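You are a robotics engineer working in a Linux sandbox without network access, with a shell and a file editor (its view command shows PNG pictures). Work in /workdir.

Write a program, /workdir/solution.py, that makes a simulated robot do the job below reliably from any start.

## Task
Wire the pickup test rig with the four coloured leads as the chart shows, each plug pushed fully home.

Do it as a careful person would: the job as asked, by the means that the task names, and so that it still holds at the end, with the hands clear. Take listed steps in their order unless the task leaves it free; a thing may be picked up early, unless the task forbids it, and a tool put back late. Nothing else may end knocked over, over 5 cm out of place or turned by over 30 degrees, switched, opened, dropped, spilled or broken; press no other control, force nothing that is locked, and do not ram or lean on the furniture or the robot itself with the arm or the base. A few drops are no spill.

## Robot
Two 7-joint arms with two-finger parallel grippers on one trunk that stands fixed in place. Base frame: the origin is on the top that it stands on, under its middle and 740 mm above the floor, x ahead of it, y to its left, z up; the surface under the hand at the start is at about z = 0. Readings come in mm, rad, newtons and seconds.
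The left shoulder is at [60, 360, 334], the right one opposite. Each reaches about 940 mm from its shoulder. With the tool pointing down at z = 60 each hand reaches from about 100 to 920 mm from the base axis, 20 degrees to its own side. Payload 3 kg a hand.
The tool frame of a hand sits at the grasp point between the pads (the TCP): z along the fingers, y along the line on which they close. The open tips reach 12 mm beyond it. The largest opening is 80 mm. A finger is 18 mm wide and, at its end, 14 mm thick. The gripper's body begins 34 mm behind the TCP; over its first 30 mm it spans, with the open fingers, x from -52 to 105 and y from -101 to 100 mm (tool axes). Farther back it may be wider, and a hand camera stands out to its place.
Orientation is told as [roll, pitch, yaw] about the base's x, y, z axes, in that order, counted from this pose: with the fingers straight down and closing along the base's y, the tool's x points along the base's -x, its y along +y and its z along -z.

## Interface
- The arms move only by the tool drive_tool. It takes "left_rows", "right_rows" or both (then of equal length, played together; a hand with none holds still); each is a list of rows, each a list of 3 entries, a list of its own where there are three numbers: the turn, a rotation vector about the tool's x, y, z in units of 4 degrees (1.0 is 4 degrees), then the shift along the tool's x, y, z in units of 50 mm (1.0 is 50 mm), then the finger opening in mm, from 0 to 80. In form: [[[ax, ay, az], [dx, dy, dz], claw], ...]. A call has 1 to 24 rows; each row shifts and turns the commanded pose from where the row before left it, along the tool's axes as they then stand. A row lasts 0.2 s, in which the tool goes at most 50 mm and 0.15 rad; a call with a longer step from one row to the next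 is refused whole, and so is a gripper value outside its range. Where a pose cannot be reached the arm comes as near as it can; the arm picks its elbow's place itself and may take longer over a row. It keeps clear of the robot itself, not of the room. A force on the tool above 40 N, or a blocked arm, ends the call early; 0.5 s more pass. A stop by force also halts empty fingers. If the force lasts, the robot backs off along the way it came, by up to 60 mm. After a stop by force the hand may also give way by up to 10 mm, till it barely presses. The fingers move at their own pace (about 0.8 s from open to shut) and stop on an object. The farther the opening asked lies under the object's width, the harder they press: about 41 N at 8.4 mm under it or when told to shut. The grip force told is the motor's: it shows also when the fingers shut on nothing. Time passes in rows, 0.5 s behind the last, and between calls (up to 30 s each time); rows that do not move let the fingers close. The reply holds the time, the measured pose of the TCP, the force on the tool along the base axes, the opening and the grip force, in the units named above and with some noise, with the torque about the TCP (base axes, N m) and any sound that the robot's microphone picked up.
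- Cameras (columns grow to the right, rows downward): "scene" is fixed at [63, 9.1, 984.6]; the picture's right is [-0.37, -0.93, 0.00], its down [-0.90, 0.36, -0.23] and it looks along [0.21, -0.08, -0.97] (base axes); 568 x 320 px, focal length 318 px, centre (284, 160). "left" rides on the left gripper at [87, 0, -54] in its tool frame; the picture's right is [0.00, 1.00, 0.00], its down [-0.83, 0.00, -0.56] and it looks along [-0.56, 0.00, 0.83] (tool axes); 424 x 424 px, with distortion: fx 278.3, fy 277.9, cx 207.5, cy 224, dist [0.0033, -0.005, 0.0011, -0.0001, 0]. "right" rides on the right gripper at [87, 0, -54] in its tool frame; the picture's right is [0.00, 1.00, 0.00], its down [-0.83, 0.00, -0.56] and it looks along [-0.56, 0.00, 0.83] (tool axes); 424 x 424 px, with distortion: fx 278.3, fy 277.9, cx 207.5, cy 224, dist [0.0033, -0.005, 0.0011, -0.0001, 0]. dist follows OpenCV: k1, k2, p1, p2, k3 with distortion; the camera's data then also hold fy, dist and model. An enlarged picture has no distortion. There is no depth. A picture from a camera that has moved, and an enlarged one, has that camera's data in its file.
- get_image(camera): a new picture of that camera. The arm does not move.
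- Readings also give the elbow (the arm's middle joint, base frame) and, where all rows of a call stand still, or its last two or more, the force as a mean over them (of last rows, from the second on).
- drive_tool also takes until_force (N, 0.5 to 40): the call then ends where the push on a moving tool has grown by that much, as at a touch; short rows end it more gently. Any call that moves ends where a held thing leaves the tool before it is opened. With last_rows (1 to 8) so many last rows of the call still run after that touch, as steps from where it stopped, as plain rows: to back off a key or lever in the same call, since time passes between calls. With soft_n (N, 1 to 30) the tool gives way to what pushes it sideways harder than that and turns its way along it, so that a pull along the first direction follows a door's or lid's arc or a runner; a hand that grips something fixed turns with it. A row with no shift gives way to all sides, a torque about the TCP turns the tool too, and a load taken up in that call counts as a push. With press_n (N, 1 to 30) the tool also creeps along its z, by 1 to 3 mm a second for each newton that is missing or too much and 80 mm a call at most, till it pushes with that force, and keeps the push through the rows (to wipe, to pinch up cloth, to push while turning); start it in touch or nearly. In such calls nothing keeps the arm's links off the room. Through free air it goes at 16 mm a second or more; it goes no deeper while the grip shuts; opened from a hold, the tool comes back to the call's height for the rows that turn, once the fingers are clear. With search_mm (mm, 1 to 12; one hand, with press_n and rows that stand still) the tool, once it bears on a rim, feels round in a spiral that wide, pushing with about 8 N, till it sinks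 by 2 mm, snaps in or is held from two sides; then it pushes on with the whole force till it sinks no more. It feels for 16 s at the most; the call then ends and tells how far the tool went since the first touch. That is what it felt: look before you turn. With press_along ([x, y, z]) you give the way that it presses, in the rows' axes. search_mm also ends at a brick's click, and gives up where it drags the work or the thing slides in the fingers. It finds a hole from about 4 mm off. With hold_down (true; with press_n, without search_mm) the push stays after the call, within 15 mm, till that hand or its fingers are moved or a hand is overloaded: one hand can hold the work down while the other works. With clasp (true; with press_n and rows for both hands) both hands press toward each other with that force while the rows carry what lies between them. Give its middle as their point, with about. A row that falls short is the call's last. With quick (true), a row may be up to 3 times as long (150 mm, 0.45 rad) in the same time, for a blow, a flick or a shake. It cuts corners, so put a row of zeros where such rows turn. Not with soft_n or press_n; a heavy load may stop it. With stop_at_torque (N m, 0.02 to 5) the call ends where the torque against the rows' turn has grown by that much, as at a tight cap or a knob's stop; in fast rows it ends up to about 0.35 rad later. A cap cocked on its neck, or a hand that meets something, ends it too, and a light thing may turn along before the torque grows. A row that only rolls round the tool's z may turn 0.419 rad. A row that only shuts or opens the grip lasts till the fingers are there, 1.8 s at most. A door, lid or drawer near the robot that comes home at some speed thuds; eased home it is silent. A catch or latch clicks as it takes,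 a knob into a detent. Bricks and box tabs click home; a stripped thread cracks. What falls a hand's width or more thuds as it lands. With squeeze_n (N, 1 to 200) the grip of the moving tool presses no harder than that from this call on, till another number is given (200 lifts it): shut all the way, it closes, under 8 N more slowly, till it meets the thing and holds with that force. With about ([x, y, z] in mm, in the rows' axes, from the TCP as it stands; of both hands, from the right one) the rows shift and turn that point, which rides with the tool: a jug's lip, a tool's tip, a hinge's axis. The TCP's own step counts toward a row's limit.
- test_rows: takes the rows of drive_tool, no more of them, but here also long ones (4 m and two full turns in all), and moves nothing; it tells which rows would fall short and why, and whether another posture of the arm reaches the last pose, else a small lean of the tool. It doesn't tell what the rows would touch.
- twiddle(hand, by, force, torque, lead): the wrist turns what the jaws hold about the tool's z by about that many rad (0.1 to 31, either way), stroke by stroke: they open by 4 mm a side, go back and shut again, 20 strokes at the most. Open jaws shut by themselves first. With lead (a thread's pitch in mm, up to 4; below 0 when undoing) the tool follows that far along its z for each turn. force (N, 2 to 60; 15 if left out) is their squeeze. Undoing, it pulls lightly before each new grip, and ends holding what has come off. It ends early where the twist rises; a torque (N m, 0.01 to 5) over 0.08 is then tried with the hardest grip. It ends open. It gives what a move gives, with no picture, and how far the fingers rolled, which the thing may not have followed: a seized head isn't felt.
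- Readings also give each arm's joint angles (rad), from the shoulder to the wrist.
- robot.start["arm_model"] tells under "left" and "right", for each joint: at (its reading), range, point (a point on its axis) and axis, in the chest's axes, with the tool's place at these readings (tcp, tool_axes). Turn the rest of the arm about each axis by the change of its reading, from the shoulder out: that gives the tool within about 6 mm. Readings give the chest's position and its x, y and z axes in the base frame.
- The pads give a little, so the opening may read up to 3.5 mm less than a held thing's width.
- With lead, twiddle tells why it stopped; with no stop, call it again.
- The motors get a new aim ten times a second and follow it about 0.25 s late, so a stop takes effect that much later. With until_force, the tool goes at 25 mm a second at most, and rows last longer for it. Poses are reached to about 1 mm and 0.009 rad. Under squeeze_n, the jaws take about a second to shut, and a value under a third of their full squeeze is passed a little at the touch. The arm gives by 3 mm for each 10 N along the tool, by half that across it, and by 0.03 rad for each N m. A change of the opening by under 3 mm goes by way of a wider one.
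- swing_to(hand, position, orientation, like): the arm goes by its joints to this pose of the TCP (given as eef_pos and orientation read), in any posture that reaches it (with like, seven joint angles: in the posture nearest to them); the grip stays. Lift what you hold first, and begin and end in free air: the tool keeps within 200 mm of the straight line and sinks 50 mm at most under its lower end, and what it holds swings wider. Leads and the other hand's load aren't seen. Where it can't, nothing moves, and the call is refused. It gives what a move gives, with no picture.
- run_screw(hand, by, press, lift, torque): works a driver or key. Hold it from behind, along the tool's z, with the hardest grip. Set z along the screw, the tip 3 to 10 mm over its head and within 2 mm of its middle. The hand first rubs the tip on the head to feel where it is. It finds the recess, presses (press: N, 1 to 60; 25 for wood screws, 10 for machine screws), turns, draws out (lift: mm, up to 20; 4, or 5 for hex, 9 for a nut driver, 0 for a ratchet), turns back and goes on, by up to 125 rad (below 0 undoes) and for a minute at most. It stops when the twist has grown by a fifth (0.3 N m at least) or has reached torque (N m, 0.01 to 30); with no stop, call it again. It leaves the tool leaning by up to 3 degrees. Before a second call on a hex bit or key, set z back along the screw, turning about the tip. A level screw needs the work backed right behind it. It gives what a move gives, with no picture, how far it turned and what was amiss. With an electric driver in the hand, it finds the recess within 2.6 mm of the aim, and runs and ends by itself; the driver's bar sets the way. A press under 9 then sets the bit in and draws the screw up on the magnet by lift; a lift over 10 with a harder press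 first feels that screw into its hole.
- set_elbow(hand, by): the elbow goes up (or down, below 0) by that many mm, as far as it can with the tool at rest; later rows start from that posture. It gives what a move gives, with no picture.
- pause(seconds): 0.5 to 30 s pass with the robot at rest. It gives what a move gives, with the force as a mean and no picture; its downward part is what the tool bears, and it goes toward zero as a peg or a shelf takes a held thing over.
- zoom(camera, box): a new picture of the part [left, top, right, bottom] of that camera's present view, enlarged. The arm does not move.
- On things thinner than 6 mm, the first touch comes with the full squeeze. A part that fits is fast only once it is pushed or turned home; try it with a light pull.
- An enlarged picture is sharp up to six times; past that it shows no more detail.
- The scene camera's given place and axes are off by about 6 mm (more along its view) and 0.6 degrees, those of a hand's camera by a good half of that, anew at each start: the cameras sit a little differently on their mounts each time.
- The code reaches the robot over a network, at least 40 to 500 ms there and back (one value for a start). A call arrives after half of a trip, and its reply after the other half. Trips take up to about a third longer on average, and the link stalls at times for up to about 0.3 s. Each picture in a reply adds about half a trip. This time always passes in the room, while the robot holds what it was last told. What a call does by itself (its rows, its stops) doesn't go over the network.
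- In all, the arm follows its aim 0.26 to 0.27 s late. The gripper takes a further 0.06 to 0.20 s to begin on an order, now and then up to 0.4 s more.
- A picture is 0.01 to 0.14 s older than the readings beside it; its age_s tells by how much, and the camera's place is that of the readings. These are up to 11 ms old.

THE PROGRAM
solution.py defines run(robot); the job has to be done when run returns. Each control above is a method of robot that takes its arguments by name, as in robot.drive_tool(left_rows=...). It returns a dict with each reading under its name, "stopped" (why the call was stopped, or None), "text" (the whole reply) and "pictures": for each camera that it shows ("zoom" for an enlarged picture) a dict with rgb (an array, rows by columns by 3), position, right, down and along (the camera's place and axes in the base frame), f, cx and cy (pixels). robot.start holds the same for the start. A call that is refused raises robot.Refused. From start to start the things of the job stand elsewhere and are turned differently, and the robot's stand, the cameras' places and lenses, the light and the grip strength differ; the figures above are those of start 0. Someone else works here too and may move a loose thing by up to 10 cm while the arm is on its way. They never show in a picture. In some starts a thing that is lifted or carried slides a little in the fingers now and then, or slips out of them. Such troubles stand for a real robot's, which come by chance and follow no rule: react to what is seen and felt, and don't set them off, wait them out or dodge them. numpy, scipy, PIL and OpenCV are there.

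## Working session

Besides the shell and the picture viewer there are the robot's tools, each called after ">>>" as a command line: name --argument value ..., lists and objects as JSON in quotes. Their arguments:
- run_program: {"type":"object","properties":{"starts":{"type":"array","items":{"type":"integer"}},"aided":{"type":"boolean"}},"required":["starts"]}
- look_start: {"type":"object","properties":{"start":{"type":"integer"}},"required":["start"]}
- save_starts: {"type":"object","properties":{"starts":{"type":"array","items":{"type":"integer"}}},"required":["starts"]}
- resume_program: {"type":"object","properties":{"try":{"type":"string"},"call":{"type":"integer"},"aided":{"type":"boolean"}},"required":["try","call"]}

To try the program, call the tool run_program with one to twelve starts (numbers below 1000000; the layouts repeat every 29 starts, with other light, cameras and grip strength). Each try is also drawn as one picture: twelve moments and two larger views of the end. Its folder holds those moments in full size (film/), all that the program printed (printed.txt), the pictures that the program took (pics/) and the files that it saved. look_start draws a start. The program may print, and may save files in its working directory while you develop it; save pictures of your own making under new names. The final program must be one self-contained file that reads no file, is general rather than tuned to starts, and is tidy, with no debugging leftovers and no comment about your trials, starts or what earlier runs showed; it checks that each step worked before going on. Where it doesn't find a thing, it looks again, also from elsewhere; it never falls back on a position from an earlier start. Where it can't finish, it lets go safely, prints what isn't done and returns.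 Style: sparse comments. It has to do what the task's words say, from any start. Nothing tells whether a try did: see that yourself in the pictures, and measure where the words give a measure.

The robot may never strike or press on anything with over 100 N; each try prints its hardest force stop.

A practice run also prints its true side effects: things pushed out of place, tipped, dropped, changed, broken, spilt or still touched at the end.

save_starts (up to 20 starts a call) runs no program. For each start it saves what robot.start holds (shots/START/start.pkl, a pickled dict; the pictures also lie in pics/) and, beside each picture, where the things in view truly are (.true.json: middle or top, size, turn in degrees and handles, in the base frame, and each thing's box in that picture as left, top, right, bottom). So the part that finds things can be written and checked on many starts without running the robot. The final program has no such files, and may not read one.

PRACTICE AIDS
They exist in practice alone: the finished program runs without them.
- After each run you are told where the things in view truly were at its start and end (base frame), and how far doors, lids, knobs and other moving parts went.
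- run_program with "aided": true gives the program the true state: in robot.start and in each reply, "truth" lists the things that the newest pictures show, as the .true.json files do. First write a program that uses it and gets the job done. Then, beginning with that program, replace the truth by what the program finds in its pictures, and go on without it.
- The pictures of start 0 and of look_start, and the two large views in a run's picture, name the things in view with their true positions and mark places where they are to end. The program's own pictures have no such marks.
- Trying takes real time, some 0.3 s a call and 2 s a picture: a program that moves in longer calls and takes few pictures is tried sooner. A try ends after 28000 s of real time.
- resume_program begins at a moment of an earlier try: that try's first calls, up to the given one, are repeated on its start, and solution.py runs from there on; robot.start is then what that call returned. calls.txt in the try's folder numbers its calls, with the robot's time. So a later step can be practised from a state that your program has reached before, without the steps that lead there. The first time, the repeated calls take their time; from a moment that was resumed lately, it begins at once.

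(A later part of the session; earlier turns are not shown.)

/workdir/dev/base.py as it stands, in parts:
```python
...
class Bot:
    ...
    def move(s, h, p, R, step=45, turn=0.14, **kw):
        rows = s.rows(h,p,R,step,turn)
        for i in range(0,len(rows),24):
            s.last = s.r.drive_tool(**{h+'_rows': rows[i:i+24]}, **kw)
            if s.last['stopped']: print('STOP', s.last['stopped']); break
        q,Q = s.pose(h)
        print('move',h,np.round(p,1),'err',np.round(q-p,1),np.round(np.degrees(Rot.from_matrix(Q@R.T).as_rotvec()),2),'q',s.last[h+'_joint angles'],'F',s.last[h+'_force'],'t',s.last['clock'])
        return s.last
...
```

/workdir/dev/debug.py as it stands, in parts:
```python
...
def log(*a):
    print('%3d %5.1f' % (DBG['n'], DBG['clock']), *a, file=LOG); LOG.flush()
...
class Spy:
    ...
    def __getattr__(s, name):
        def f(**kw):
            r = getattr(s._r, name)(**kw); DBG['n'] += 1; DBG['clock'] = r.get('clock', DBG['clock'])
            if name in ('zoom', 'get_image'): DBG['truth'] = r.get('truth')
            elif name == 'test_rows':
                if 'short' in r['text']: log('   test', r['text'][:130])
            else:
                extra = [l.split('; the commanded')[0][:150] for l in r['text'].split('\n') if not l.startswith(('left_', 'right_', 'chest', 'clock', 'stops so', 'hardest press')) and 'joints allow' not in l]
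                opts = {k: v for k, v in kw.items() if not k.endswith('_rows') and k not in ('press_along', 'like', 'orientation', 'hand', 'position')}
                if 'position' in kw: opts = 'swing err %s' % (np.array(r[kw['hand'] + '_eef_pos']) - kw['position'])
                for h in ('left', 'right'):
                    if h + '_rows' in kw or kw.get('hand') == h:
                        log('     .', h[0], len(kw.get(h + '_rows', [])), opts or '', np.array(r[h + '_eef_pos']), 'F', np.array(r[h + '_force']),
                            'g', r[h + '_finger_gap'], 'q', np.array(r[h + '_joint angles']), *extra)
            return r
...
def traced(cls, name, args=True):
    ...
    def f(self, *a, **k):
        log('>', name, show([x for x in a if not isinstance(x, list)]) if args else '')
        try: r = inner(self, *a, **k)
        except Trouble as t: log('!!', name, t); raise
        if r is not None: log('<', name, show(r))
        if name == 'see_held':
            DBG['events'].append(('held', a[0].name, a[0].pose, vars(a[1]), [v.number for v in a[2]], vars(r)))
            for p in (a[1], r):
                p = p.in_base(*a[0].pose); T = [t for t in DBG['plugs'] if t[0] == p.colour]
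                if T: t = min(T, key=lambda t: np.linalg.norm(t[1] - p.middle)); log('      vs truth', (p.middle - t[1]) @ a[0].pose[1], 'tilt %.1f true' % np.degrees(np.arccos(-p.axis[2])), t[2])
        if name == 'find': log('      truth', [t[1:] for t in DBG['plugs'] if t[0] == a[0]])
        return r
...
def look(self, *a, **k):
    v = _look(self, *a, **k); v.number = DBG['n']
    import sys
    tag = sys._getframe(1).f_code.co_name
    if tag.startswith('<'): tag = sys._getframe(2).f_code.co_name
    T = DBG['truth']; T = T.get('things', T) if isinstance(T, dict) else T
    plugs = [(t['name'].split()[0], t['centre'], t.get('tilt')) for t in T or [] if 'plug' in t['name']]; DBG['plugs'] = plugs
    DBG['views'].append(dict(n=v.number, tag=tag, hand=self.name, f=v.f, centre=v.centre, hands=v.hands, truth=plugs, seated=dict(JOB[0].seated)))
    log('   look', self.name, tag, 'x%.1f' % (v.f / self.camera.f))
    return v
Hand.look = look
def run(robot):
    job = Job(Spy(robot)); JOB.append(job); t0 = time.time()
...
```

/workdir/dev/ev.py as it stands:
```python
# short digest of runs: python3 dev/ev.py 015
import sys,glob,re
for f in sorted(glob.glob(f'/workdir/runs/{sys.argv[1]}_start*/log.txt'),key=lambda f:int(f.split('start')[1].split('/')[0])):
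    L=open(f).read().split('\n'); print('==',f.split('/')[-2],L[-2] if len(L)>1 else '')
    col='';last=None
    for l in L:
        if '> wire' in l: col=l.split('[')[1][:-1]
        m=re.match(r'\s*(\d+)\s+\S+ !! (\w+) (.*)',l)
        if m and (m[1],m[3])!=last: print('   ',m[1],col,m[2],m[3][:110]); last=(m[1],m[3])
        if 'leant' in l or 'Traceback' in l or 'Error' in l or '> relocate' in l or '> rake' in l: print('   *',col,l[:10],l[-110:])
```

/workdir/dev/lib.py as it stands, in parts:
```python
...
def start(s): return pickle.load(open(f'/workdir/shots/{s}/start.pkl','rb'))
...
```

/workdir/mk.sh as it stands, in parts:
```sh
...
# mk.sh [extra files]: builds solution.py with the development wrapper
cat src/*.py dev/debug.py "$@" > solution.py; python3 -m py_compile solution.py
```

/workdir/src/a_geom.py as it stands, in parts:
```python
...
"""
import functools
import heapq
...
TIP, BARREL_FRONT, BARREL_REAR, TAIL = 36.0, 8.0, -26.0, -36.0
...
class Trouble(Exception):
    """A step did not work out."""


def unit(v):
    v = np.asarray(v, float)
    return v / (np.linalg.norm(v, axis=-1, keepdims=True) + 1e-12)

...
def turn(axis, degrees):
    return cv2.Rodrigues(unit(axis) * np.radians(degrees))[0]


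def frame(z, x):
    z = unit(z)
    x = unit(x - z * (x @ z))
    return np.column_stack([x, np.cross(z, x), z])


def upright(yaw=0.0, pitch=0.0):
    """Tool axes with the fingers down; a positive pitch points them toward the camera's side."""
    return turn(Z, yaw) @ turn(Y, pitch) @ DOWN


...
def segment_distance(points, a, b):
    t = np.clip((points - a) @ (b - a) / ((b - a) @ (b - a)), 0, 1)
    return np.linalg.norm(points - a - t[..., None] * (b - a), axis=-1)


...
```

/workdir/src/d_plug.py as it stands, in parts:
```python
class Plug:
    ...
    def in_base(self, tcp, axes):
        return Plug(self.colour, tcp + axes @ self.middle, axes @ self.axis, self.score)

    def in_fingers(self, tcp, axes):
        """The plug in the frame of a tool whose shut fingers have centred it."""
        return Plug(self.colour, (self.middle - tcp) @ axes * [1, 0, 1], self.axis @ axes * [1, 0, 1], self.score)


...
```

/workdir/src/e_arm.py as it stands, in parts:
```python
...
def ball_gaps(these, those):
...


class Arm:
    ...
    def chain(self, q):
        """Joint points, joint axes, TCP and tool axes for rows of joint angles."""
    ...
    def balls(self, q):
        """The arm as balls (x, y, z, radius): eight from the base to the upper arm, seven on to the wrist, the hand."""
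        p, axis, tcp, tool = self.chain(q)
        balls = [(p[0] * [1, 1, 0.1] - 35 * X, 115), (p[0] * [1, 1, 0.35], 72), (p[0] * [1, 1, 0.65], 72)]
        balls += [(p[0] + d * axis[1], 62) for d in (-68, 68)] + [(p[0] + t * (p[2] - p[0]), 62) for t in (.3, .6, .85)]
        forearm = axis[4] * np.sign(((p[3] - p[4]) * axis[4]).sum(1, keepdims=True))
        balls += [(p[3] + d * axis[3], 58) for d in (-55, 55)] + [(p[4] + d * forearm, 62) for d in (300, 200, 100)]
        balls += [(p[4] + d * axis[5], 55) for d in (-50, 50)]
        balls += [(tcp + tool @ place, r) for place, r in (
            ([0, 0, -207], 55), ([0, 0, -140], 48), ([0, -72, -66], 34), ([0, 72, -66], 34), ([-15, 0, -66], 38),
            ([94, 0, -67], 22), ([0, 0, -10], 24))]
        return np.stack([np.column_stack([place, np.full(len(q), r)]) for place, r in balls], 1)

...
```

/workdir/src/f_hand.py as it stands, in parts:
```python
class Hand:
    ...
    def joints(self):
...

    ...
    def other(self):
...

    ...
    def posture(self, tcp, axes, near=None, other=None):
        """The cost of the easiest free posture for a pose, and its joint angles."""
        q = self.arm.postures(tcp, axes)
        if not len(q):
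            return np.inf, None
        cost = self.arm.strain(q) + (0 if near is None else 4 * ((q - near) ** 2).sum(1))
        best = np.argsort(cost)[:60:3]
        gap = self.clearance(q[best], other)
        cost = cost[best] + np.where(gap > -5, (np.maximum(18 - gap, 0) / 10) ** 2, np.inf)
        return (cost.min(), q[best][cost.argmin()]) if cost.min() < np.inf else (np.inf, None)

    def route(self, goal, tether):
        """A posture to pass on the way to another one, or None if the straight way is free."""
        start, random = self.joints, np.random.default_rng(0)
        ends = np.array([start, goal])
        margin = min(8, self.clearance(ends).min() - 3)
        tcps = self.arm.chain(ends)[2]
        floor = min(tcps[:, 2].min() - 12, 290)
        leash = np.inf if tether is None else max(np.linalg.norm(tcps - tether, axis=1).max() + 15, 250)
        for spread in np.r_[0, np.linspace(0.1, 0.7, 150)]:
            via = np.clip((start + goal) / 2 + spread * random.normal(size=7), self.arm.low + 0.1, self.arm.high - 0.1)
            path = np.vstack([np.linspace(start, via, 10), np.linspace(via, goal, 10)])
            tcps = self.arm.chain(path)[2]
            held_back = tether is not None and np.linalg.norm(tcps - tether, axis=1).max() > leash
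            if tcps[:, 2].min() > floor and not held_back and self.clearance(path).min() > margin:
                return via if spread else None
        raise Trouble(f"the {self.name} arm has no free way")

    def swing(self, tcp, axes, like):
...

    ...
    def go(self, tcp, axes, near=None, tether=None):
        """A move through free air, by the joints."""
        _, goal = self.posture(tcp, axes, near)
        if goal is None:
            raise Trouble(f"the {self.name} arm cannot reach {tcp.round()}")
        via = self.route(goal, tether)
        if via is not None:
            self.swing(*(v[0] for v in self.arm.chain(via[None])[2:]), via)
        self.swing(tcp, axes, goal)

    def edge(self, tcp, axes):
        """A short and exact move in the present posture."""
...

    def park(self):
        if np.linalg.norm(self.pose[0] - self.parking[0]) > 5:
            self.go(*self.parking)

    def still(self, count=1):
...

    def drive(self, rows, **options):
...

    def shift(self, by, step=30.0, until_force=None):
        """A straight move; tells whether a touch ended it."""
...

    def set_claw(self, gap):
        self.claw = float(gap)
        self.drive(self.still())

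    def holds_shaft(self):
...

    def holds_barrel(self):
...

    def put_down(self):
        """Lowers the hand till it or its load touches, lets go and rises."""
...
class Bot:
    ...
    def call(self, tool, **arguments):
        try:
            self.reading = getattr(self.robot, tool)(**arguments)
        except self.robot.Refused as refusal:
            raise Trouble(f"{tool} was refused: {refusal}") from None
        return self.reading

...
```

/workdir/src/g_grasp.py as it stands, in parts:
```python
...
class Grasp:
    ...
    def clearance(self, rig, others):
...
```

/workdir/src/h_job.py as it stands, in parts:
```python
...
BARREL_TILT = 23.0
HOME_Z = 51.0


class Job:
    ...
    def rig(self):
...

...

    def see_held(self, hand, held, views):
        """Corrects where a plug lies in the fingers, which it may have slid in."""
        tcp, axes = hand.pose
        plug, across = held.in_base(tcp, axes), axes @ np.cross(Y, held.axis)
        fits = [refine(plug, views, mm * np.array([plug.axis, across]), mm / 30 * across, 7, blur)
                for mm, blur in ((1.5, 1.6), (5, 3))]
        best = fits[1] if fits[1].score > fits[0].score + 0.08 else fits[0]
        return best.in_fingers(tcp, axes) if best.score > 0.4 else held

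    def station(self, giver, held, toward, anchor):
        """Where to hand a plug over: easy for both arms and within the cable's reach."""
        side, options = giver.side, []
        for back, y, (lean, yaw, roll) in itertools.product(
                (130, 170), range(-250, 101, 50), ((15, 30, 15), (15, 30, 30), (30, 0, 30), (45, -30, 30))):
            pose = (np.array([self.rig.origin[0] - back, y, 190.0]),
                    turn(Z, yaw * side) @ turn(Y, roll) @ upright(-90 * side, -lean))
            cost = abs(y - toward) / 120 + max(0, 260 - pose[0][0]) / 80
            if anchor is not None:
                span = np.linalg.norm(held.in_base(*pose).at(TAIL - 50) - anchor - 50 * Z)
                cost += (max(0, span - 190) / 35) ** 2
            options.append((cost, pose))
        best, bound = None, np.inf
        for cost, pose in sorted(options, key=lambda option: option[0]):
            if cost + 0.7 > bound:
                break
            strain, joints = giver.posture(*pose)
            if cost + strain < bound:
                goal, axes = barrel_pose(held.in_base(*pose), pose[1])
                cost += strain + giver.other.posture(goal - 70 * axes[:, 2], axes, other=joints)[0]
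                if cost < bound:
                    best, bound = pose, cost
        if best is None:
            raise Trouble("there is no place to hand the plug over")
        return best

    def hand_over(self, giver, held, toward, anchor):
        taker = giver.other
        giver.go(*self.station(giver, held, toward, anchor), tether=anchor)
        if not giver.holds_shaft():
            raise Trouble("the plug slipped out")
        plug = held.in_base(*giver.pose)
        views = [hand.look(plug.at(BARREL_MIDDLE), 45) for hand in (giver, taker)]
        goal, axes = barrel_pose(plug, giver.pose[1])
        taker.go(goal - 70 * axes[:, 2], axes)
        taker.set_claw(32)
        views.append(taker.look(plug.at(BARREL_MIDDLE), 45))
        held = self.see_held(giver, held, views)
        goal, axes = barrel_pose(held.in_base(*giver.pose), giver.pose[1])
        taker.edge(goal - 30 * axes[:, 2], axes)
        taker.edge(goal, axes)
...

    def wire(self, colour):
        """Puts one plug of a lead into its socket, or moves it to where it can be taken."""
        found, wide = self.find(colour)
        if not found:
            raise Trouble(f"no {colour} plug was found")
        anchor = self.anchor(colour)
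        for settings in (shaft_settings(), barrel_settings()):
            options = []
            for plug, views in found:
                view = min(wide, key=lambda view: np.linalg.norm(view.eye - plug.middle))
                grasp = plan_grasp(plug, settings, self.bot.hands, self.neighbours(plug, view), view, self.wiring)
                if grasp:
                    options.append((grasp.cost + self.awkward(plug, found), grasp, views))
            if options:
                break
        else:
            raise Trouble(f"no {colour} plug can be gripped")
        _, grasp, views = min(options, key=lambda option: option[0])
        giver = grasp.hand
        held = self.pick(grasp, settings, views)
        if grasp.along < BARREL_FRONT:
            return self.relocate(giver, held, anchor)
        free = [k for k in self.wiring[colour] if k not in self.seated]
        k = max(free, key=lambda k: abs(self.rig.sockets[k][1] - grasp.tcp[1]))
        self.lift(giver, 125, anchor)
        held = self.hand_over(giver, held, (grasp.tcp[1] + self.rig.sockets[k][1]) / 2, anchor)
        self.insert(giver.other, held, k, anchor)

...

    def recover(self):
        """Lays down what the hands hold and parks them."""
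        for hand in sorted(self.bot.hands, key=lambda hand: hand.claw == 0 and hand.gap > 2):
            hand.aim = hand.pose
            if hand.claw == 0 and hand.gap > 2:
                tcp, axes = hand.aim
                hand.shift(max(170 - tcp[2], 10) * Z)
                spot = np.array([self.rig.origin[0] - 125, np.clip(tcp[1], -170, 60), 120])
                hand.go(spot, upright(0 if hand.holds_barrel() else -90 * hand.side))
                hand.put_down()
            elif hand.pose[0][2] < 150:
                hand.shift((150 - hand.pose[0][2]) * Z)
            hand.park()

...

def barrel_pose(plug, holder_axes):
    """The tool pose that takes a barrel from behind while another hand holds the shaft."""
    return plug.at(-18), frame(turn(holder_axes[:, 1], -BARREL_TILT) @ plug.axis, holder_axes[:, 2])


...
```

View /workdir/v/t.png

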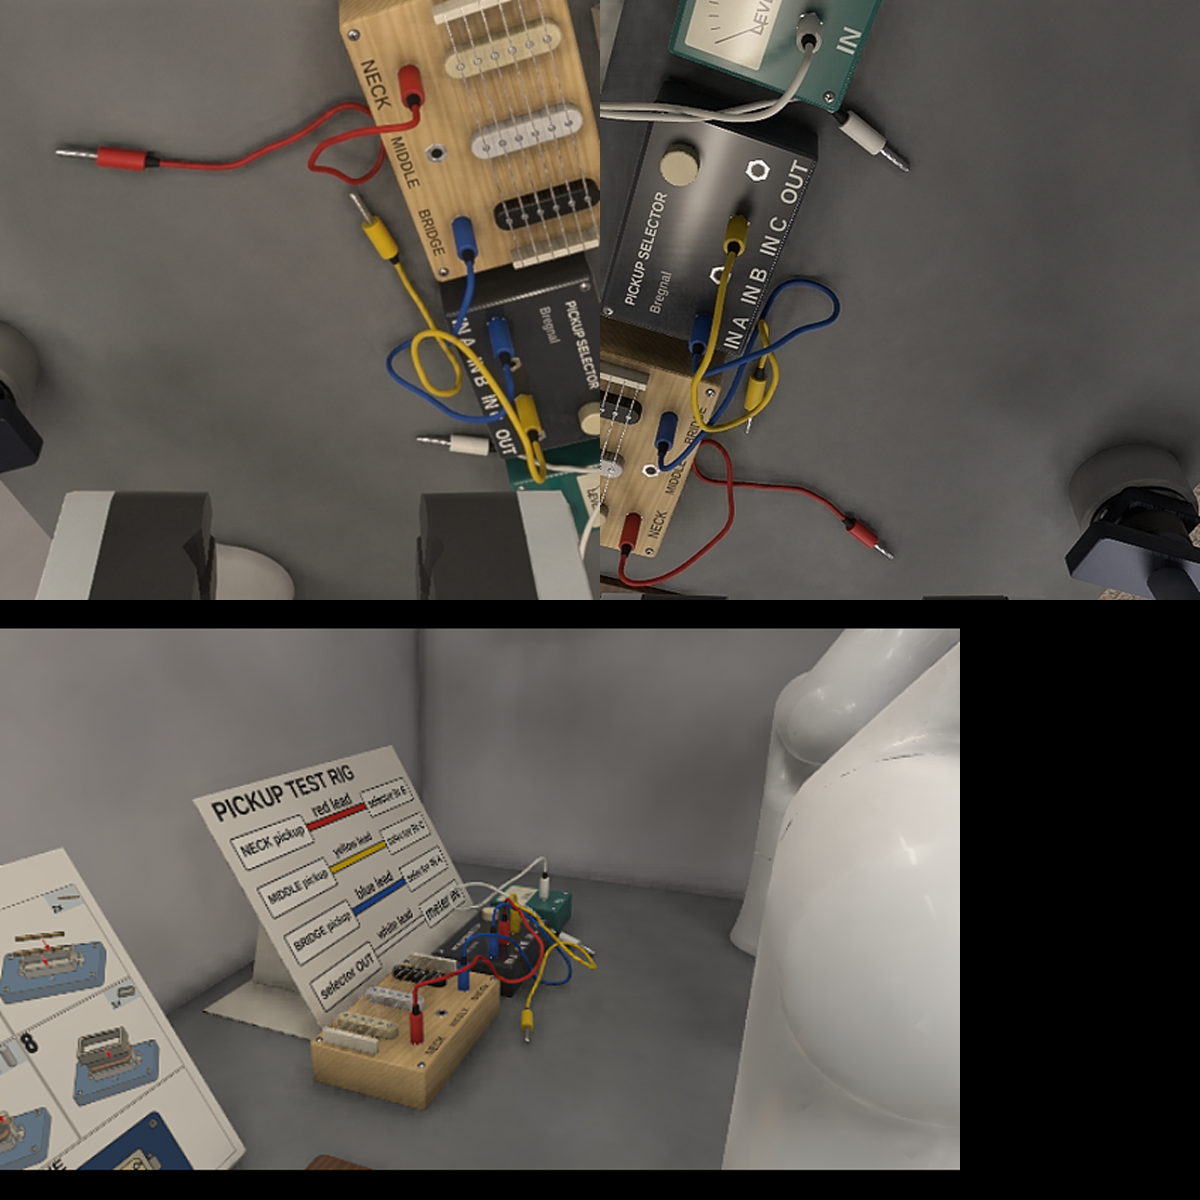

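```bash
cd /workdir && grep -B4 "pick swing_to was refused" runs/015_start16/log.txt | cut -c1-250; grep -B3 "cannot reach" runs/015_start16/log.txt | cut -c1-250; cat > dev/t17.py <<'E'
exec(open('/workdir/dev/lib.py').read())
class R: pass
r=R(); r.start=start(7); bot=Bot(r); bot.rig=Rig(360,-70,0); h=bot.right
far={h.name:h.posture(*h.parking)[1] for h in bot.hands}
q0=h.posture(np.array([252.4,-235.7,194.7]),h.arm.chain(np.array([[0,-0.4,0,2.9,0.7,1.3,-2.4]]))[3][0],np.array([0,-0.4,0,2.9,0.7,1.3,-2.4]),other=far['left'])[1]
c,q1=h.posture(np.array([360,-290,197.]),upright(0,23),other=far['left'])
print(q0,q1)
path=np.linspace(q0,q1,12); b=h.arm.balls(path)
print(h.arm.chain(path)[2]); print(h.clearance(path,far['left'])); print(ball_gaps(b[:,15:],b[:,:8]))
E
python3 dev/t17.py
```

```text
211 300.6       truth [([213.0, -290.0, 7.0], 90), ([253.0, -294.0, 7.0], 90)]
211 300.6    plan <blue [ 213.  -290.2    7. ] [0.113 0.994 0.   ] 0.88> <G left [ 215.7 -266.4   12.8] (24, 20.0, array([  0. ,   0. , -96.5]), 0.2)> 0.0s
211 300.6    plan <blue [ 252.5 -294.7    7. ] [0.116 0.993 0.   ] 0.88> <G left [ 255.3 -270.9   12.8] (24, 20.0, array([  0. ,   0. , -96.7]), 2.3)> 0.3s
211 300.6 > pick [<G left [ 215.7 -266.4   12.8] (24, 20.0, array([  0. ,   0. , -96.5]), 0.2)>]
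211 300.6 !! pick swing_to was refused: it found no way there; nothing moved
--
217 300.6       truth [([213.0, -290.0, 7.0], 90), ([253.0, -294.0, 7.0], 90)]
217 300.6    plan <blue [ 212.9 -290.2    7. ] [0.113 0.994 0.   ] 0.88> <G left [ 215.6 -266.4   12.8] (24, 20.0, array([  0. ,   0. , -96.5]), 0.2)> 0.0s
217 300.6    plan <blue [ 252.5 -294.7    7. ] [0.115 0.993 0.   ] 0.88> <G left [ 255.2 -270.8   12.8] (24, 20.0, array([  0. ,   0. , -96.6]), 2.1)> 0.1s
217 300.6 > pick [<G left [ 215.6 -266.4   12.8] (24, 20.0, array([  0. ,   0. , -96.5]), 0.2)>]
217 300.6 !! pick swing_to was refused: it found no way there; nothing moved
253 358.4    plan <red [156.2 -11.8   4.9] [-0.979  0.203  0.017] 0.89> <G right [131.5  -6.1  13.8] (24, 20.0, array([ -0. , -10. , -35.7]), 12.0)> 1.5s
253 358.4    plan <red [269.  -18.7   3.7] [ 0.337  0.906 -0.255] 0.81> None 0.3s
253 358.4 > pick [<G right [131.5  -6.1  13.8] (24, 20.0, array([ -0. , -10. , -35.7]), 12.0)>]
253 358.4 !! pick the right arm cannot reach [131.  -6. 119.]
253 358.4 !! wire the right arm cannot reach [131.  -6. 119.]
[-0.42 -0.53  0.5   2.98  0.89  1.43 -2.53] [ 0.17 -0.27  0.02  2.71  0.09  1.1   0.13]
[[ 252.4  -235.69  194.71]
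 [ 256.43 -240.57  195.51]
 [ 261.73 -245.84  196.13]
 [ 268.28 -251.35  196.56]
 [ 276.06 -256.98  196.84]
 [ 285.02 -262.59  196.98]
 [ 295.11 -268.07  197.03]
 [ 306.27 -273.32  197.  ]
 [ 318.43 -278.23  196.95]
 [ 331.49 -282.7   196.9 ]
 [ 345.38 -286.65  196.9 ]
 [ 360.   -289.99  197.  ]]
[59.58 59.51 64.69 74.81 88.45 80.64 73.61 67.38 61.97 57.4  53.69 50.85]
[ 59.58  59.51  64.69  74.81  89.22 107.15 122.97 127.44 134.15 143.02 154.11 167.59]
```

```bash
cd /workdir && sed -n 209,214p runs/015_start16/calls.txt; cat > dev/m5.py <<'E'
def run(robot):
    st=dict(robot.start); st['pictures']={n:robot.get_image(camera=n)['pictures'][n] for n in ('left','right')}
    robot.start=st
    bot=Bot(robot); bot.rig=Rig(410,-120,0); h=bot.left
    tcp,ax=np.array([215.7,-266.4,117.8]),upright(-96.5)
    g=h.posture(np.array([215.7,-266.4,12.8]),ax)[1]; g=h.posture(tcp,ax,g)[1]
    np.set_printoptions(precision=2); print(h.joints,g); via=h.route(g,None); print(via)
    path=np.linspace(h.joints,g,11); print(h.clearance(path).round()); t=h.arm.chain(path)[2]; print(segment_distance(t,t[0],t[-1]).round())
    for k in (10,5,6,7,8,9,10):
        try: h.swing(*(v[0] for v in h.arm.chain(path[k][None])[2:]),path[k]); print(k,'ok',h.joints)
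        except Trouble as e: print(k,e)
E
cat src/*.py dev/m5.py > solution.py
```

```text
209 306.0 s zoom
210 306.5 s zoom
211 306.7 s zoom
212 308.8 s zoom
213 309.0 s zoom
214 309.6 s zoom
```

>>> resume_program --try "runs/015_start16" --call 211

```text
start 16: the program ran to its end; ended at 313 s after 9 calls; force stops 1, the hardest at 40 N; side effects: none; picture: runs/018_start16/film.png
truly, at the start (base frame, mm): red patch lead middle [264.0, 74.0, 5.0]; red jack plug middle [176.0, -34.0, 7.0], turned -27.0 degrees; red jack plug middle [214.0, -50.0, 7.0], turned -34.0 degrees; yellow patch lead middle [301.0, 125.0, 4.0]; yellow jack plug middle [319.0, -11.0, 7.0], turned -170.0 degrees; yellow jack plug middle [358.0, 1.0, 7.0], turned -162.0 degrees; blue patch lead middle [217.0, -427.0, 3.0]; blue jack plug middle [213.0, -290.0, 7.0], turned -16.0 degrees; blue jack plug middle [253.0, -294.0, 7.0], turned -28.0 degrees; white patch lead middle [288.0, -323.0, 3.0]; white jack plug middle [321.0, -189.0, 7.0], turned -35.0 degrees; white jack plug middle [355.0, -210.0, 7.0], turned 153.0 degrees; wiring chart middle [626.0, -144.0, 133.0], turned -89.0 degrees
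truly, at the end (base frame, mm): red patch lead middle [279.0, 22.0, 9.0]; red jack plug middle [148.0, -3.0, 9.0], turned 83.0 degrees; red jack plug middle [175.0, -59.0, 7.0], turned 134.0 degrees; yellow patch lead middle [319.0, 95.0, 95.0]; yellow jack plug middle [410.0, 40.0, 51.0], turned -171.0 degrees; yellow jack plug middle [351.0, 3.0, 8.0], turned -136.0 degrees; blue patch lead middle [217.0, -427.0, 3.0]; blue jack plug middle [213.0, -290.0, 7.0], turned -15.0 degrees; blue jack plug middle [253.0, -294.0, 7.0], turned -28.0 degrees; white patch lead middle [304.0, -313.0, 41.0]; white jack plug middle [295.0, -148.0, 7.0], turned 136.0 degrees; white jack plug middle [410.0, -340.0, 51.0], turned 12.0 degrees; wiring chart middle [626.0, -144.0, 133.0], turned -89.0 degrees
[ 0.04 -0.61  0.03  2.22  0.02  1.53 -1.85] [ 1.29  0.57  0.04  1.84 -0.03  0.73 -0.34]
None
[ 46.  39.  43.  56.  80. 111. 142. 115. 100.  79.  19.]
[  0.  49.  92. 126. 150. 161. 159. 141. 108.  61.   0.]
10 swing_to was refused: it found no way there; nothing moved
5 ok [ 0.62 -0.02  0.08  2.03 -0.01  1.13 -1.09]
6 ok [ 0.68  0.1   0.15  2.   -0.03  1.05 -0.94]
7 ok [ 0.93  0.21  0.02  1.96 -0.02  0.97 -0.79]
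8 ok [ 1.01  0.33  0.07  1.92 -0.04  0.89 -0.63]
9 ok [ 1.13  0.45  0.07  1.88 -0.05  0.81 -0.47]
10 swing_to was refused: it found no way there; nothing moved
```

```bash
cd /workdir && cat > dev/m5.py <<'E'
def run(robot):
    st=dict(robot.start); st['pictures']={n:robot.get_image(camera=n)['pictures'][n] for n in ('left','right')}
    robot.start=st
    bot=Bot(robot); bot.rig=Rig(410,-120,0); h=bot.left
    ax=upright(-96.5); np.set_printoptions(precision=1,suppress=True)
    h.go(np.array([300,-200,150.]),ax)
    for z in (300,200,118,60):
      for y in (-266,-330):
        h.go(np.array([300,y,z*1.]),ax); x=300
        rows=[[[0,0,0],(np.array([-10,0,0])@ax/50).tolist(),h.claw]]*20
        t=robot.test_rows(left_rows=rows)['text']
        try:
            for x in range(260,100,-8): h.edge(np.array([x,y,z*1.]),ax)
        except Trouble as e: pass
        print(z,y,'refused at',x,h.clearance(h.joints[None]).round(),t[:120])
        if z==118 and y==-266: robot.get_image(camera='scene'); robot.get_image(camera='right')
        h.edge(np.array([300,y,z*1.]),ax)
E
cat src/*.py dev/m5.py > solution.py
```

```text
(no output)
```

>>> resume_program --try "runs/015_start16" --call 211

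```text
start 16: the program crashed; ended at 317 s after 12 calls; force stops 0; side effects: none; picture: runs/019_start16/film.png
truly, at the start (base frame, mm): red patch lead middle [264.0, 74.0, 5.0]; red jack plug middle [176.0, -34.0, 7.0], turned -27.0 degrees; red jack plug middle [214.0, -50.0, 7.0], turned -34.0 degrees; yellow patch lead middle [301.0, 125.0, 4.0]; yellow jack plug middle [319.0, -11.0, 7.0], turned -170.0 degrees; yellow jack plug middle [358.0, 1.0, 7.0], turned -162.0 degrees; blue patch lead middle [217.0, -427.0, 3.0]; blue jack plug middle [213.0, -290.0, 7.0], turned -16.0 degrees; blue jack plug middle [253.0, -294.0, 7.0], turned -28.0 degrees; white patch lead middle [288.0, -323.0, 3.0]; white jack plug middle [321.0, -189.0, 7.0], turned -35.0 degrees; white jack plug middle [355.0, -210.0, 7.0], turned 153.0 degrees; wiring chart middle [626.0, -144.0, 133.0], turned -89.0 degrees
truly, at the end (base frame, mm): red patch lead middle [279.0, 22.0, 9.0]; red jack plug middle [148.0, -3.0, 9.0], turned 83.0 degrees; red jack plug middle [175.0, -59.0, 7.0], turned 134.0 degrees; yellow patch lead middle [319.0, 95.0, 95.0]; yellow jack plug middle [410.0, 40.0, 51.0], turned -171.0 degrees; yellow jack plug middle [351.0, 3.0, 8.0], turned -136.0 degrees; blue patch lead middle [217.0, -427.0, 3.0]; blue jack plug middle [213.0, -290.0, 7.0], turned -15.0 degrees; blue jack plug middle [253.0, -294.0, 7.0], turned -28.0 degrees; white patch lead middle [304.0, -313.0, 41.0]; white jack plug middle [295.0, -148.0, 7.0], turned 136.0 degrees; white jack plug middle [410.0, -340.0, 51.0], turned 12.0 degrees; wiring chart middle [626.0, -144.0, 133.0], turned -89.0 degrees
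300 -266 refused at 220 [13.] left hand would fall short: row 9, 10, 11, 12, 13, 14, 15, 16, 17, 18, 19, 20 (row 9: the arm would meet the other arm; 
Traceback (most recent call last):
  File "solution.py", line 1086, in run
    h.go(np.array([300,y,z*1.]),ax); x=300
    ~~~~^^^^^^^^^^^^^^^^^^^^^^^^^^^
  File "solution.py", line 609, in go
    raise Trouble(f"the {self.name} arm cannot reach {tcp.round()}")
<run_path>.Trouble: the left arm cannot reach [ 300. -330.  300.]
```

```bash
cd /workdir && python3 - <<'E'
import re
def sub(f,a,b):
    s=open(f).read(); assert s.count(a)==1,(f,a,s.count(a)); open(f,'w').write(s.replace(a,b))
def block(f,start,end,new):
    s=open(f).read(); i=s.index(start); j=s.index(end,i) if end else len(s); open(f,'w').write(s[:i]+new+s[j:])
sub('src/a_geom.py','''    """A step did not work out."""
''','''    """A step did not work out."""


class Refusal(Trouble):
    """The robot would not make a move."""
''')
sub('src/e_arm.py','(p[0] * [1, 1, 0.35], 72), (p[0] * [1, 1, 0.65], 72)]','(p[0] * [1, 1, 0.35], 88), (p[0] * [1, 1, 0.65], 82)]')
H='src/f_hand.py'
sub(H,'raise Trouble(f"{tool} was refused: {refusal}") from None','raise Refusal(f"{tool} was refused: {refusal}") from None')
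sub(H,'np.where(gap > -5,','np.where(gap > 2,')
sub(H,'''    def route(self, goal, tether):
        """A posture to pass on the way to another one, or None if the straight way is free."""
        start, random = self.joints, np.random.default_rng(0)''','''    def route(self, goal, tether, attempt):
        """A posture to pass on the way to another one; at the first attempt None if the straight way is free."""
        start, random = self.joints, np.random.default_rng(attempt)''')
sub(H,'for spread in np.r_[0, np.linspace(0.1, 0.7, 150)]:','for spread in np.r_[0.1 * max(attempt - 1, 0), np.linspace(0.1, 0.7, 150)]:')
sub(H,'return via if spread else None','return via if spread or attempt else None')
block(H,'        via = self.route(goal, tether)\n','    def park','''        for attempt in range(5):
            via = self.route(goal, tether, attempt)
            with contextlib.suppress(Refusal):
                if via is not None:
                    self.swing(*(v[0] for v in self.arm.chain(via[None])[2:]), via)
                return self.swing(tcp, axes, goal)
        raise Trouble(f"the {self.name} arm found no way")

    def edge(self, tcp, axes):
        """A short and exact move in the present posture."""
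        try:
            self.swing(tcp, axes, self.joints)
        except Refusal:
            self.shift(tcp - self.aim[0], 15)

    def back_off(self, distance):
        tcp, axes = self.pose
        self.edge(tcp - distance * axes[:, 2], axes)

''')
sub('src/a_geom.py','import functools','import contextlib\nimport functools')
sub(H,'''    def set_claw(self, gap):''','''    def press(self, force, rows, **options):
        """Pushes straight down; tells whether something was heard to snap in."""
        reply = self.drive(self.still(rows), press_n=force, press_along=(-Z @ self.pose[1]).tolist(), **options)
        self.aim = self.pose
        return "snap" in reply["text"]

    def set_claw(self, gap):''')
J='src/h_job.py'
block(J,'    def see_held','    def wire','''    def station(self, giver, held, toward, anchor):
        """Where to hand a plug over, and from which side: easy for both arms and within the cable's reach."""
        side, options = giver.side, []
        for back, y, (lean, yaw, roll, way) in itertools.product((130, 170), range(-250, 101, 50), OFFERS):
            pose = (np.array([self.rig.origin[0] - back, y, 210.0]),
                    turn(Z, yaw * side) @ turn(Y, roll) @ upright(-90 * side, -lean))
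            cost = abs(y - toward) / 120 + max(0, 250 - pose[0][0]) / 80
            if anchor is not None:
                span = np.linalg.norm(held.in_base(*pose).at(TAIL - 50) - anchor - 50 * Z)
                cost += (max(0, span - 190) / 35) ** 2
            options.append((cost, pose, way * side))
        best, bound = None, np.inf
        for cost, pose, way in sorted(options, key=lambda option: option[0]):
            if cost + 0.4 > bound:
                break
            strain, joints = giver.posture(*pose)
            if cost + strain < bound:
                goal, axes = barrel_pose(held.in_base(*pose), pose[1], way)
                cost += strain + giver.other.posture(goal - 70 * axes[:, 2], axes, other=joints)[0]
                if cost < bound:
                    best, bound = (pose, way), cost
        if best is None:
            raise Trouble("there is no place to hand the plug over")
        return best

    def hand_over(self, giver, held, toward, anchor):
        """The two grips close at right angles, so that together they centre and align the plug."""
        taker = giver.other
        pose, way = self.station(giver, held, toward, anchor)
        giver.go(*pose, tether=anchor)
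        if not giver.holds_shaft():
            raise Trouble("the plug slipped out")
        plug = held.in_base(*giver.pose)
        goal, axes = barrel_pose(plug, giver.pose[1], way)
        taker.go(goal - 70 * axes[:, 2], axes)
        taker.set_claw(38)
        taker.edge(goal - 30 * axes[:, 2], axes)
        taker.edge(goal, axes)
        taker.set_claw(0)
        if not taker.holds_barrel():
            taker.set_claw(38)
            taker.back_off(70)
            raise Trouble("the plug was not handed over")
        held = plug.in_fingers(*taker.pose)
        giver.set_claw(30)
        giver.back_off(60)
        giver.park()
        return held

    def insert(self, hand, held, k, anchor):
        socket = self.rig.sockets[k]

        def over(height):
            axes = upright(self.rig.yaw, np.degrees(np.arctan2(-held.axis[0], held.axis[2])))
            return socket + height * Z - axes @ held.at(TIP), axes

        def depth():
            return socket[2] - held.in_base(*hand.pose).at(TIP)[2]

        hand.go(*over(100), tether=anchor)
        if not hand.holds_barrel():
            raise Trouble("the plug slipped out")
        hand.look(held.in_base(*hand.pose).middle, 45)
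        hand.edge(*over(40))
        hand.edge(*over(6))
        hand.shift(-20 * Z, 4, until_force=5)
        snapped = depth() < 7 and hand.press(16, 10, search_mm=7)
        if depth() < 7:
            hand.edge(*over(40))
            raise Trouble("the plug did not find the socket")
        for _ in range(3):
            snapped |= hand.press(18, 14, soft_n=1)
            hand.set_claw(20)
            if snapped:
                break
            hand.edge(*over(-min(depth(), 18)))
            hand.set_claw(0)
        hand.set_claw(20)
        self.seated[k] = held.colour
        hand.back_off(35)
        hand.shift(np.array([-30, 0, 130]))
        hand.park()
        if not snapped:
            raise Trouble("the plug did not snap in")

''')
sub(J,'HOME_Z = 51.0\n','''HOME_Z = 51.0
OFFERS = [(15, 60, -15, -1), (15, 60, -30, -1), (15, 30, 0, -1), (15, 30, 15, -1), (60, -60, 30, 1)]
''')
block(J,'def barrel_pose','def run(robot)','''def barrel_pose(plug, holder_axes, way):
    """The tool pose that takes a barrel from behind while another hand holds the shaft."""
    return plug.at(-18), frame(turn(holder_axes[:, 2], way * BARREL_TILT) @ plug.axis, -plug.axis)


''')
block(J,'    def recover','    def run','''    def lay_down(self, hand):
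        tcp = hand.pose[0]
        hand.shift(max(170 - tcp[2], 10) * Z)
        poses = [(np.array([self.rig.origin[0] - back, y, 70.0]), upright(yaw, -15 * hand.holds_barrel()))
                 for back in (110, 150) for y in (-170, -90, -10, 70) for yaw in range(-135, 181, 45)]
        spot, axes = min(poses, key=lambda pose: hand.posture(*pose)[0] + np.linalg.norm(pose[0] - tcp) / 100)
        hand.go(spot + 50 * Z, axes)
        hand.put_down()

    def recover(self):
        """Lays down what the hands hold and parks them."""
        for hand in sorted(self.bot.hands, key=lambda hand: hand.claw == 0 and hand.gap > 2):
            hand.aim = hand.pose
            if hand.claw == 0 and hand.gap > 2:
                self.lay_down(hand)
            elif hand.pose[0][2] < 150:
                hand.shift((150 - hand.pose[0][2]) * Z)
            hand.park()

''')
D='dev/debug.py'
block(D,"        if name == 'see_held':","        if name == 'find'","")
sub(D,"    log('   look', self.name, tag, 'x%.1f' % (v.f / self.camera.f))","""    log('   look', self.name, tag, 'x%.1f' % (v.f / self.camera.f))
    if tag == 'insert':
        p = sys._getframe(1).f_locals['held'].in_base(*self.pose); T = [t for t in plugs if t[0] == p.colour]
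        if T: t = min(T, key=lambda t: np.linalg.norm(t[1] - p.middle)); log('      vs truth', p.middle - t[1], 'true tilt', t[2])""")
sub(D,"""            r = getattr(s._r, name)(**kw); DBG['n'] += 1;""","""            try: r = getattr(s._r, name)(**kw)
            except s.Refused as e:
                log('     . REFUSED', name, np.array(kw.get('position', 0)), np.array(kw.get('like', 0)), str(e)[:60]); raise
            DBG['n'] += 1;""")
sub('dev/ev.py',"if 'leant' in l","if 'REFUSED' in l or 'leant' in l")
E
./mk.sh
```

```text
(no output)
```

>>> run_program --starts '[0,1,3,7,8,13]' --aided true

```text
start 0: the program ran to its end; ended at 393 s after 279 calls; force stops 0; side effects: none; picture: runs/020_start0/film.png
truly, at the start (base frame, mm): red patch lead middle [102.0, 62.0, 3.0]; red jack plug middle [156.0, -63.0, 7.0], turned -141.0 degrees; red jack plug middle [190.0, -42.0, 7.0], turned 9.0 degrees; yellow patch lead middle [330.0, 149.0, 3.0]; yellow jack plug middle [279.0, 22.0, 7.0], turned 173.0 degrees; yellow jack plug middle [318.0, 12.0, 7.0], turned 179.0 degrees; blue patch lead middle [281.0, -370.0, 5.0]; blue jack plug middle [206.0, -256.0, 7.0], turned 28.0 degrees; blue jack plug middle [238.0, -239.0, 7.0], turned 24.0 degrees; white patch lead middle [283.0, -360.0, 6.0]; white jack plug middle [283.0, -230.0, 8.0], turned 172.0 degrees; white jack plug middle [316.0, -227.0, 7.0], turned 161.0 degrees; wiring chart middle [612.0, -164.0, 133.0], turned -91.0 degrees
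truly, at the end (base frame, mm): red patch lead middle [436.0, 11.0, 110.0]; red jack plug middle [410.0, 150.0, 51.0], turned -89.0 degrees; red jack plug middle [410.0, -109.0, 51.0], turned 78.0 degrees; yellow patch lead middle [450.0, -27.0, 100.0]; yellow jack plug middle [410.0, 90.0, 51.0], turned -140.0 degrees; yellow jack plug middle [410.0, -151.0, 51.0], turned -91.0 degrees; blue patch lead middle [339.0, -321.0, 9.0]; blue jack plug middle [222.0, -243.0, 7.0], turned 56.0 degrees; blue jack plug middle [253.0, -224.0, 7.0], turned 45.0 degrees; white patch lead middle [365.0, -355.0, 49.0]; white jack plug middle [284.0, -231.0, 7.0], turned -156.0 degrees; white jack plug middle [410.0, -290.0, 51.0], turned -91.0 degrees
seated 5 failures [3, 0, 3, 0]

start 1: the program ran to its end; ended at 479 s after 325 calls; force stops 0; side effects: none; picture: runs/020_start1/film.png
truly, at the start (base frame, mm): red patch lead middle [163.0, 44.0, 3.0]; red jack plug middle [139.0, -91.0, 7.0], turned -175.0 degrees; red jack plug middle [179.0, -92.0, 7.0], turned -24.0 degrees; yellow patch lead middle [348.0, 126.0, 3.0]; yellow jack plug middle [300.0, 1.0, 7.0], turned 164.0 degrees; yellow jack plug middle [337.0, -12.0, 7.0], turned 170.0 degrees; blue patch lead middle [236.0, -269.0, 3.0]; blue jack plug middle [219.0, -133.0, 7.0], turned -10.0 degrees; blue jack plug middle [259.0, -134.0, 7.0], turned -16.0 degrees; white patch lead middle [347.0, -304.0, 3.0]; white jack plug middle [303.0, -178.0, 7.0], turned 14.0 degrees; white jack plug middle [341.0, -166.0, 7.0], turned 13.0 degrees; wiring chart middle [629.0, 18.0, 133.0], turned -91.0 degrees
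truly, at the end (base frame, mm): red patch lead middle [405.0, 265.0, 94.0]; red jack plug middle [410.0, 150.0, 51.0], turned -89.0 degrees; red jack plug middle [296.0, 406.0, 21.0], turned 44.0 degrees; yellow patch lead middle [372.0, -20.0, 74.0]; yellow jack plug middle [410.0, -151.0, 51.0], turned 23.0 degrees; yellow jack plug middle [410.0, 90.0, 51.0], turned 92.0 degrees; blue patch lead middle [385.0, -67.0, 76.0]; blue jack plug middle [410.0, 30.0, 51.0], turned 90.0 degrees; blue jack plug middle [410.0, -67.0, 51.0], turned -43.0 degrees; white patch lead middle [342.0, -260.0, 116.0]; white jack plug middle [410.0, -193.0, 51.0], turned 155.0 degrees; white jack plug middle [410.0, -290.0, 51.0], turned 95.0 degrees
seated 7 failures [2, 0, 0, 3]

start 3: the program ran to its end; ended at 242 s after 159 calls; force stops 0; side effects: rig yellow lead b is still touched; rig yellow lead is still touched; picture: runs/020_start3/film.png
truly, at the start (base frame, mm): red patch lead middle [269.0, 145.0, 5.0]; red jack plug middle [201.0, 28.0, 7.0], turned -24.0 degrees; red jack plug middle [237.0, 11.0, 7.0], turned -18.0 degrees; yellow patch lead middle [274.0, 163.0, 5.0]; yellow jack plug middle [304.0, 28.0, 7.0], turned -174.0 degrees; yellow jack plug middle [339.0, 46.0, 7.0], turned -158.0 degrees; blue patch lead middle [211.0, -366.0, 3.0]; blue jack plug middle [196.0, -229.0, 7.0], turned -11.0 degrees; blue jack plug middle [236.0, -231.0, 7.0], turned -17.0 degrees; white patch lead middle [351.0, -268.0, 3.0]; white jack plug middle [299.0, -153.0, 7.0], turned 30.0 degrees; white jack plug middle [333.0, -131.0, 7.0], turned 25.0 degrees; wiring chart middle [615.0, -77.0, 133.0], turned -91.0 degrees
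truly, at the end (base frame, mm): red patch lead middle [372.0, 66.0, 41.0]; red jack plug middle [270.0, -11.0, 8.0], turned -135.0 degrees; red jack plug middle [284.0, -29.0, 7.0], turned 160.0 degrees; yellow patch lead middle [327.0, -66.0, 143.0]; yellow jack plug middle [410.0, -151.0, 51.0], turned -81.0 degrees; yellow jack plug middle [300.0, -38.0, 212.0], turned 87.0 degrees; blue jack plug middle [236.0, -231.0, 7.0], turned -17.0 degrees; white patch lead middle [340.0, -249.0, 113.0]; white jack plug middle [410.0, -193.0, 51.0], turned 154.0 degrees; white jack plug middle [410.0, -290.0, 51.0], turned 89.0 degrees; wiring chart middle [615.0, -77.0, 133.0], turned -91.0 degrees; pickup cover middle [385.0, 355.0, 17.0], turned -90.0 degrees; pole piece board middle [325.0, 355.0, 7.0], turned -90.0 degrees
 File "solution.py", line 1067, in recover
    hand.park()
    ~~~~~~~~~^^
  File "solution.py", line 636, in park
    self.go(*self.parking)
    ~~~~~~~^^^^^^^^^^^^^^^
  File "solution.py", line 616, in go
    via = self.route(goal, tether, attempt)
  File "solution.py", line 594, in route
    raise Trouble(f"the {self.name} arm has no free way")
<run_path>.Trouble: the right arm has no free way

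start 7: the program ran to its end; ended at 20 s after 10 calls; force stops 0; side effects: none; picture: runs/020_start7/film.png
truly, at the start (base frame, mm): red patch lead middle [63.0, 94.0, 3.0]; red jack plug middle [110.0, -35.0, 7.0], turned -145.0 degrees; red jack plug middle [145.0, -16.0, 7.0], turned 5.0 degrees; yellow patch lead middle [198.0, 126.0, 3.0]; yellow jack plug middle [257.0, 3.0, 7.0], turned -139.0 degrees; yellow jack plug middle [290.0, 25.0, 7.0], turned -133.0 degrees; blue patch lead middle [194.0, -340.0, 3.0]; blue jack plug middle [176.0, -204.0, 7.0], turned -9.0 degrees; blue jack plug middle [216.0, -204.0, 7.0], turned -15.0 degrees; white patch lead middle [268.0, -308.0, 3.0]; white jack plug middle [264.0, -171.0, 7.0], turned -14.0 degrees; white jack plug middle [304.0, -176.0, 7.0], turned -14.0 degrees; wiring chart middle [547.0, -165.0, 133.0], turned -95.0 degrees
truly, at the end (base frame, mm): red patch lead middle [63.0, 94.0, 3.0]; red jack plug middle [110.0, -35.0, 7.0], turned -145.0 degrees; red jack plug middle [145.0, -16.0, 7.0], turned 5.0 degrees; yellow patch lead middle [198.0, 126.0, 3.0]; yellow jack plug middle [257.0, 3.0, 7.0], turned -139.0 degrees; yellow jack plug middle [290.0, 25.0, 7.0], turned -133.0 degrees; blue patch lead middle [194.0, -340.0, 3.0]; blue jack plug middle [176.0, -204.0, 7.0], turned -9.0 degrees; blue jack plug middle [216.0, -204.0, 7.0], turned -15.0 degrees; white patch lead middle [268.0, -308.0, 3.0]; white jack plug middle [264.0, -171.0, 7.0], turned -14.0 degrees; white jack plug middle [304.0, -176.0, 7.0], turned -14.0 degrees; wiring chart middle [547.0, -165.0, 133.0], turned -95.0 degrees; pickup cover middle [335.0, 355.0, 17.0], turned -90.0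 degrees
 *a, **k)
             ~~~~~^^^^^^^^^^^^^^^
  File "solution.py", line 836, in survey
    hand.go(*hand.aiming(target, distance, upright(yaw * side, pitch)))
    ~~~~~~~^^^^^^^^^^^^^^^^^^^^^^^^^^^^^^^^^^^^^^^^^^^^^^^^^^^^^^^^^^^^
  File "solution.py", line 614, in go
    raise Trouble(f"the {self.name} arm cannot reach {tcp.round()}")
<run_path>.Trouble: the left arm cannot reach [335.  26. 145.]

start 8: the program ran to its end; ended at 462 s after 289 calls; force stops 0; side effects: none; picture: runs/020_start8/film.png
truly, at the start (base frame, mm): red patch lead middle [238.0, 119.0, 3.0]; red jack plug middle [173.0, -1.0, 7.0], turned 167.0 degrees; red jack plug middle [210.0, -15.0, 7.0], turned -43.0 degrees; yellow patch lead middle [326.0, 111.0, 3.0]; yellow jack plug middle [286.0, -20.0, 7.0], turned 178.0 degrees; yellow jack plug middle [325.0, -26.0, 7.0], turned -176.0 degrees; blue patch lead middle [230.0, -289.0, 4.0]; blue jack plug middle [214.0, -157.0, 7.0], turned -11.0 degrees; blue jack plug middle [258.0, -151.0, 7.0], turned 1.0 degrees; white patch lead middle [241.0, -308.0, 5.0]; white jack plug middle [309.0, -189.0, 7.0], turned 99.0 degrees; white jack plug middle [341.0, -215.0, 7.0], turned 143.0 degrees; wiring chart middle [612.0, -139.0, 133.0], turned -94.0 degrees
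truly, at the end (base frame, mm): red patch lead middle [363.0, 31.0, 109.0]; red jack plug middle [410.0, -109.0, 51.0], turned 12.0 degrees; red jack plug middle [410.0, 150.0, 51.0], turned 91.0 degrees; yellow patch lead middle [365.0, -19.0, 73.0]; yellow jack plug middle [410.0, -151.0, 51.0], turned 10.0 degrees; yellow jack plug middle [410.0, 90.0, 51.0], turned 90.0 degrees; blue patch lead middle [463.0, -56.0, 62.0]; blue jack plug middle [410.0, -67.0, 51.0], turned 93.0 degrees; blue jack plug middle [410.0, 30.0, 51.0], turned 90.0 degrees; white patch lead middle [378.0, -354.0, 49.0]; white jack plug middle [410.0, -290.0, 51.0], turned 93.0 degrees; white jack plug middle [354.0, -214.0, 7.0], turned 11.0 degrees
seated 7 failures [3, 0, 0, 0]

start 13: the program ran to its end; ended at 576 s after 361 calls; force stops 0; side effects: none; picture: runs/020_start13/film.png
truly, at the start (base frame, mm): red patch lead middle [159.0, 150.0, 3.0]; red jack plug middle [197.0, 18.0, 7.0], turned -148.0 degrees; red jack plug middle [233.0, 35.0, 7.0], turned 2.0 degrees; yellow patch lead middle [302.0, 142.0, 3.0]; yellow jack plug middle [314.0, 6.0, 7.0], turned -160.0 degrees; yellow jack plug middle [353.0, 15.0, 7.0], turned -153.0 degrees; blue patch lead middle [212.0, -248.0, 4.0]; blue jack plug middle [201.0, -109.0, 7.0], turned 177.0 degrees; blue jack plug middle [239.0, -117.0, 7.0], turned 177.0 degrees; white patch lead middle [243.0, -233.0, 6.0]; white jack plug middle [272.0, -110.0, 8.0], turned 161.0 degrees; white jack plug middle [306.0, -107.0, 7.0], turned 153.0 degrees; wiring chart middle [613.0, 6.0, 133.0], turned -88.0 degrees
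truly, at the end (base frame, mm): red patch lead middle [337.0, 178.0, 39.0]; red jack plug middle [410.0, 150.0, 51.0], turned 93.0 degrees; red jack plug middle [246.0, 39.0, 7.0], turned 147.0 degrees; yellow patch lead middle [355.0, -194.0, 37.0]; yellow jack plug middle [410.0, -151.0, 51.0], turned -95.0 degrees; yellow jack plug middle [368.0, -43.0, 7.0], turned -14.0 degrees; blue patch lead middle [403.0, -103.0, 96.0]; blue jack plug middle [410.0, -67.0, 51.0], turned 80.0 degrees; blue jack plug middle [410.0, 30.0, 51.0], turned -132.0 degrees; white patch lead middle [349.0, -257.0, 74.0]; white jack plug middle [410.0, -193.0, 51.0], turned -137.0 degrees; white jack plug middle [410.0, -290.0, 51.0], turned -97.0 degrees
seated 6 failures [0, 3, 1, 2]
```

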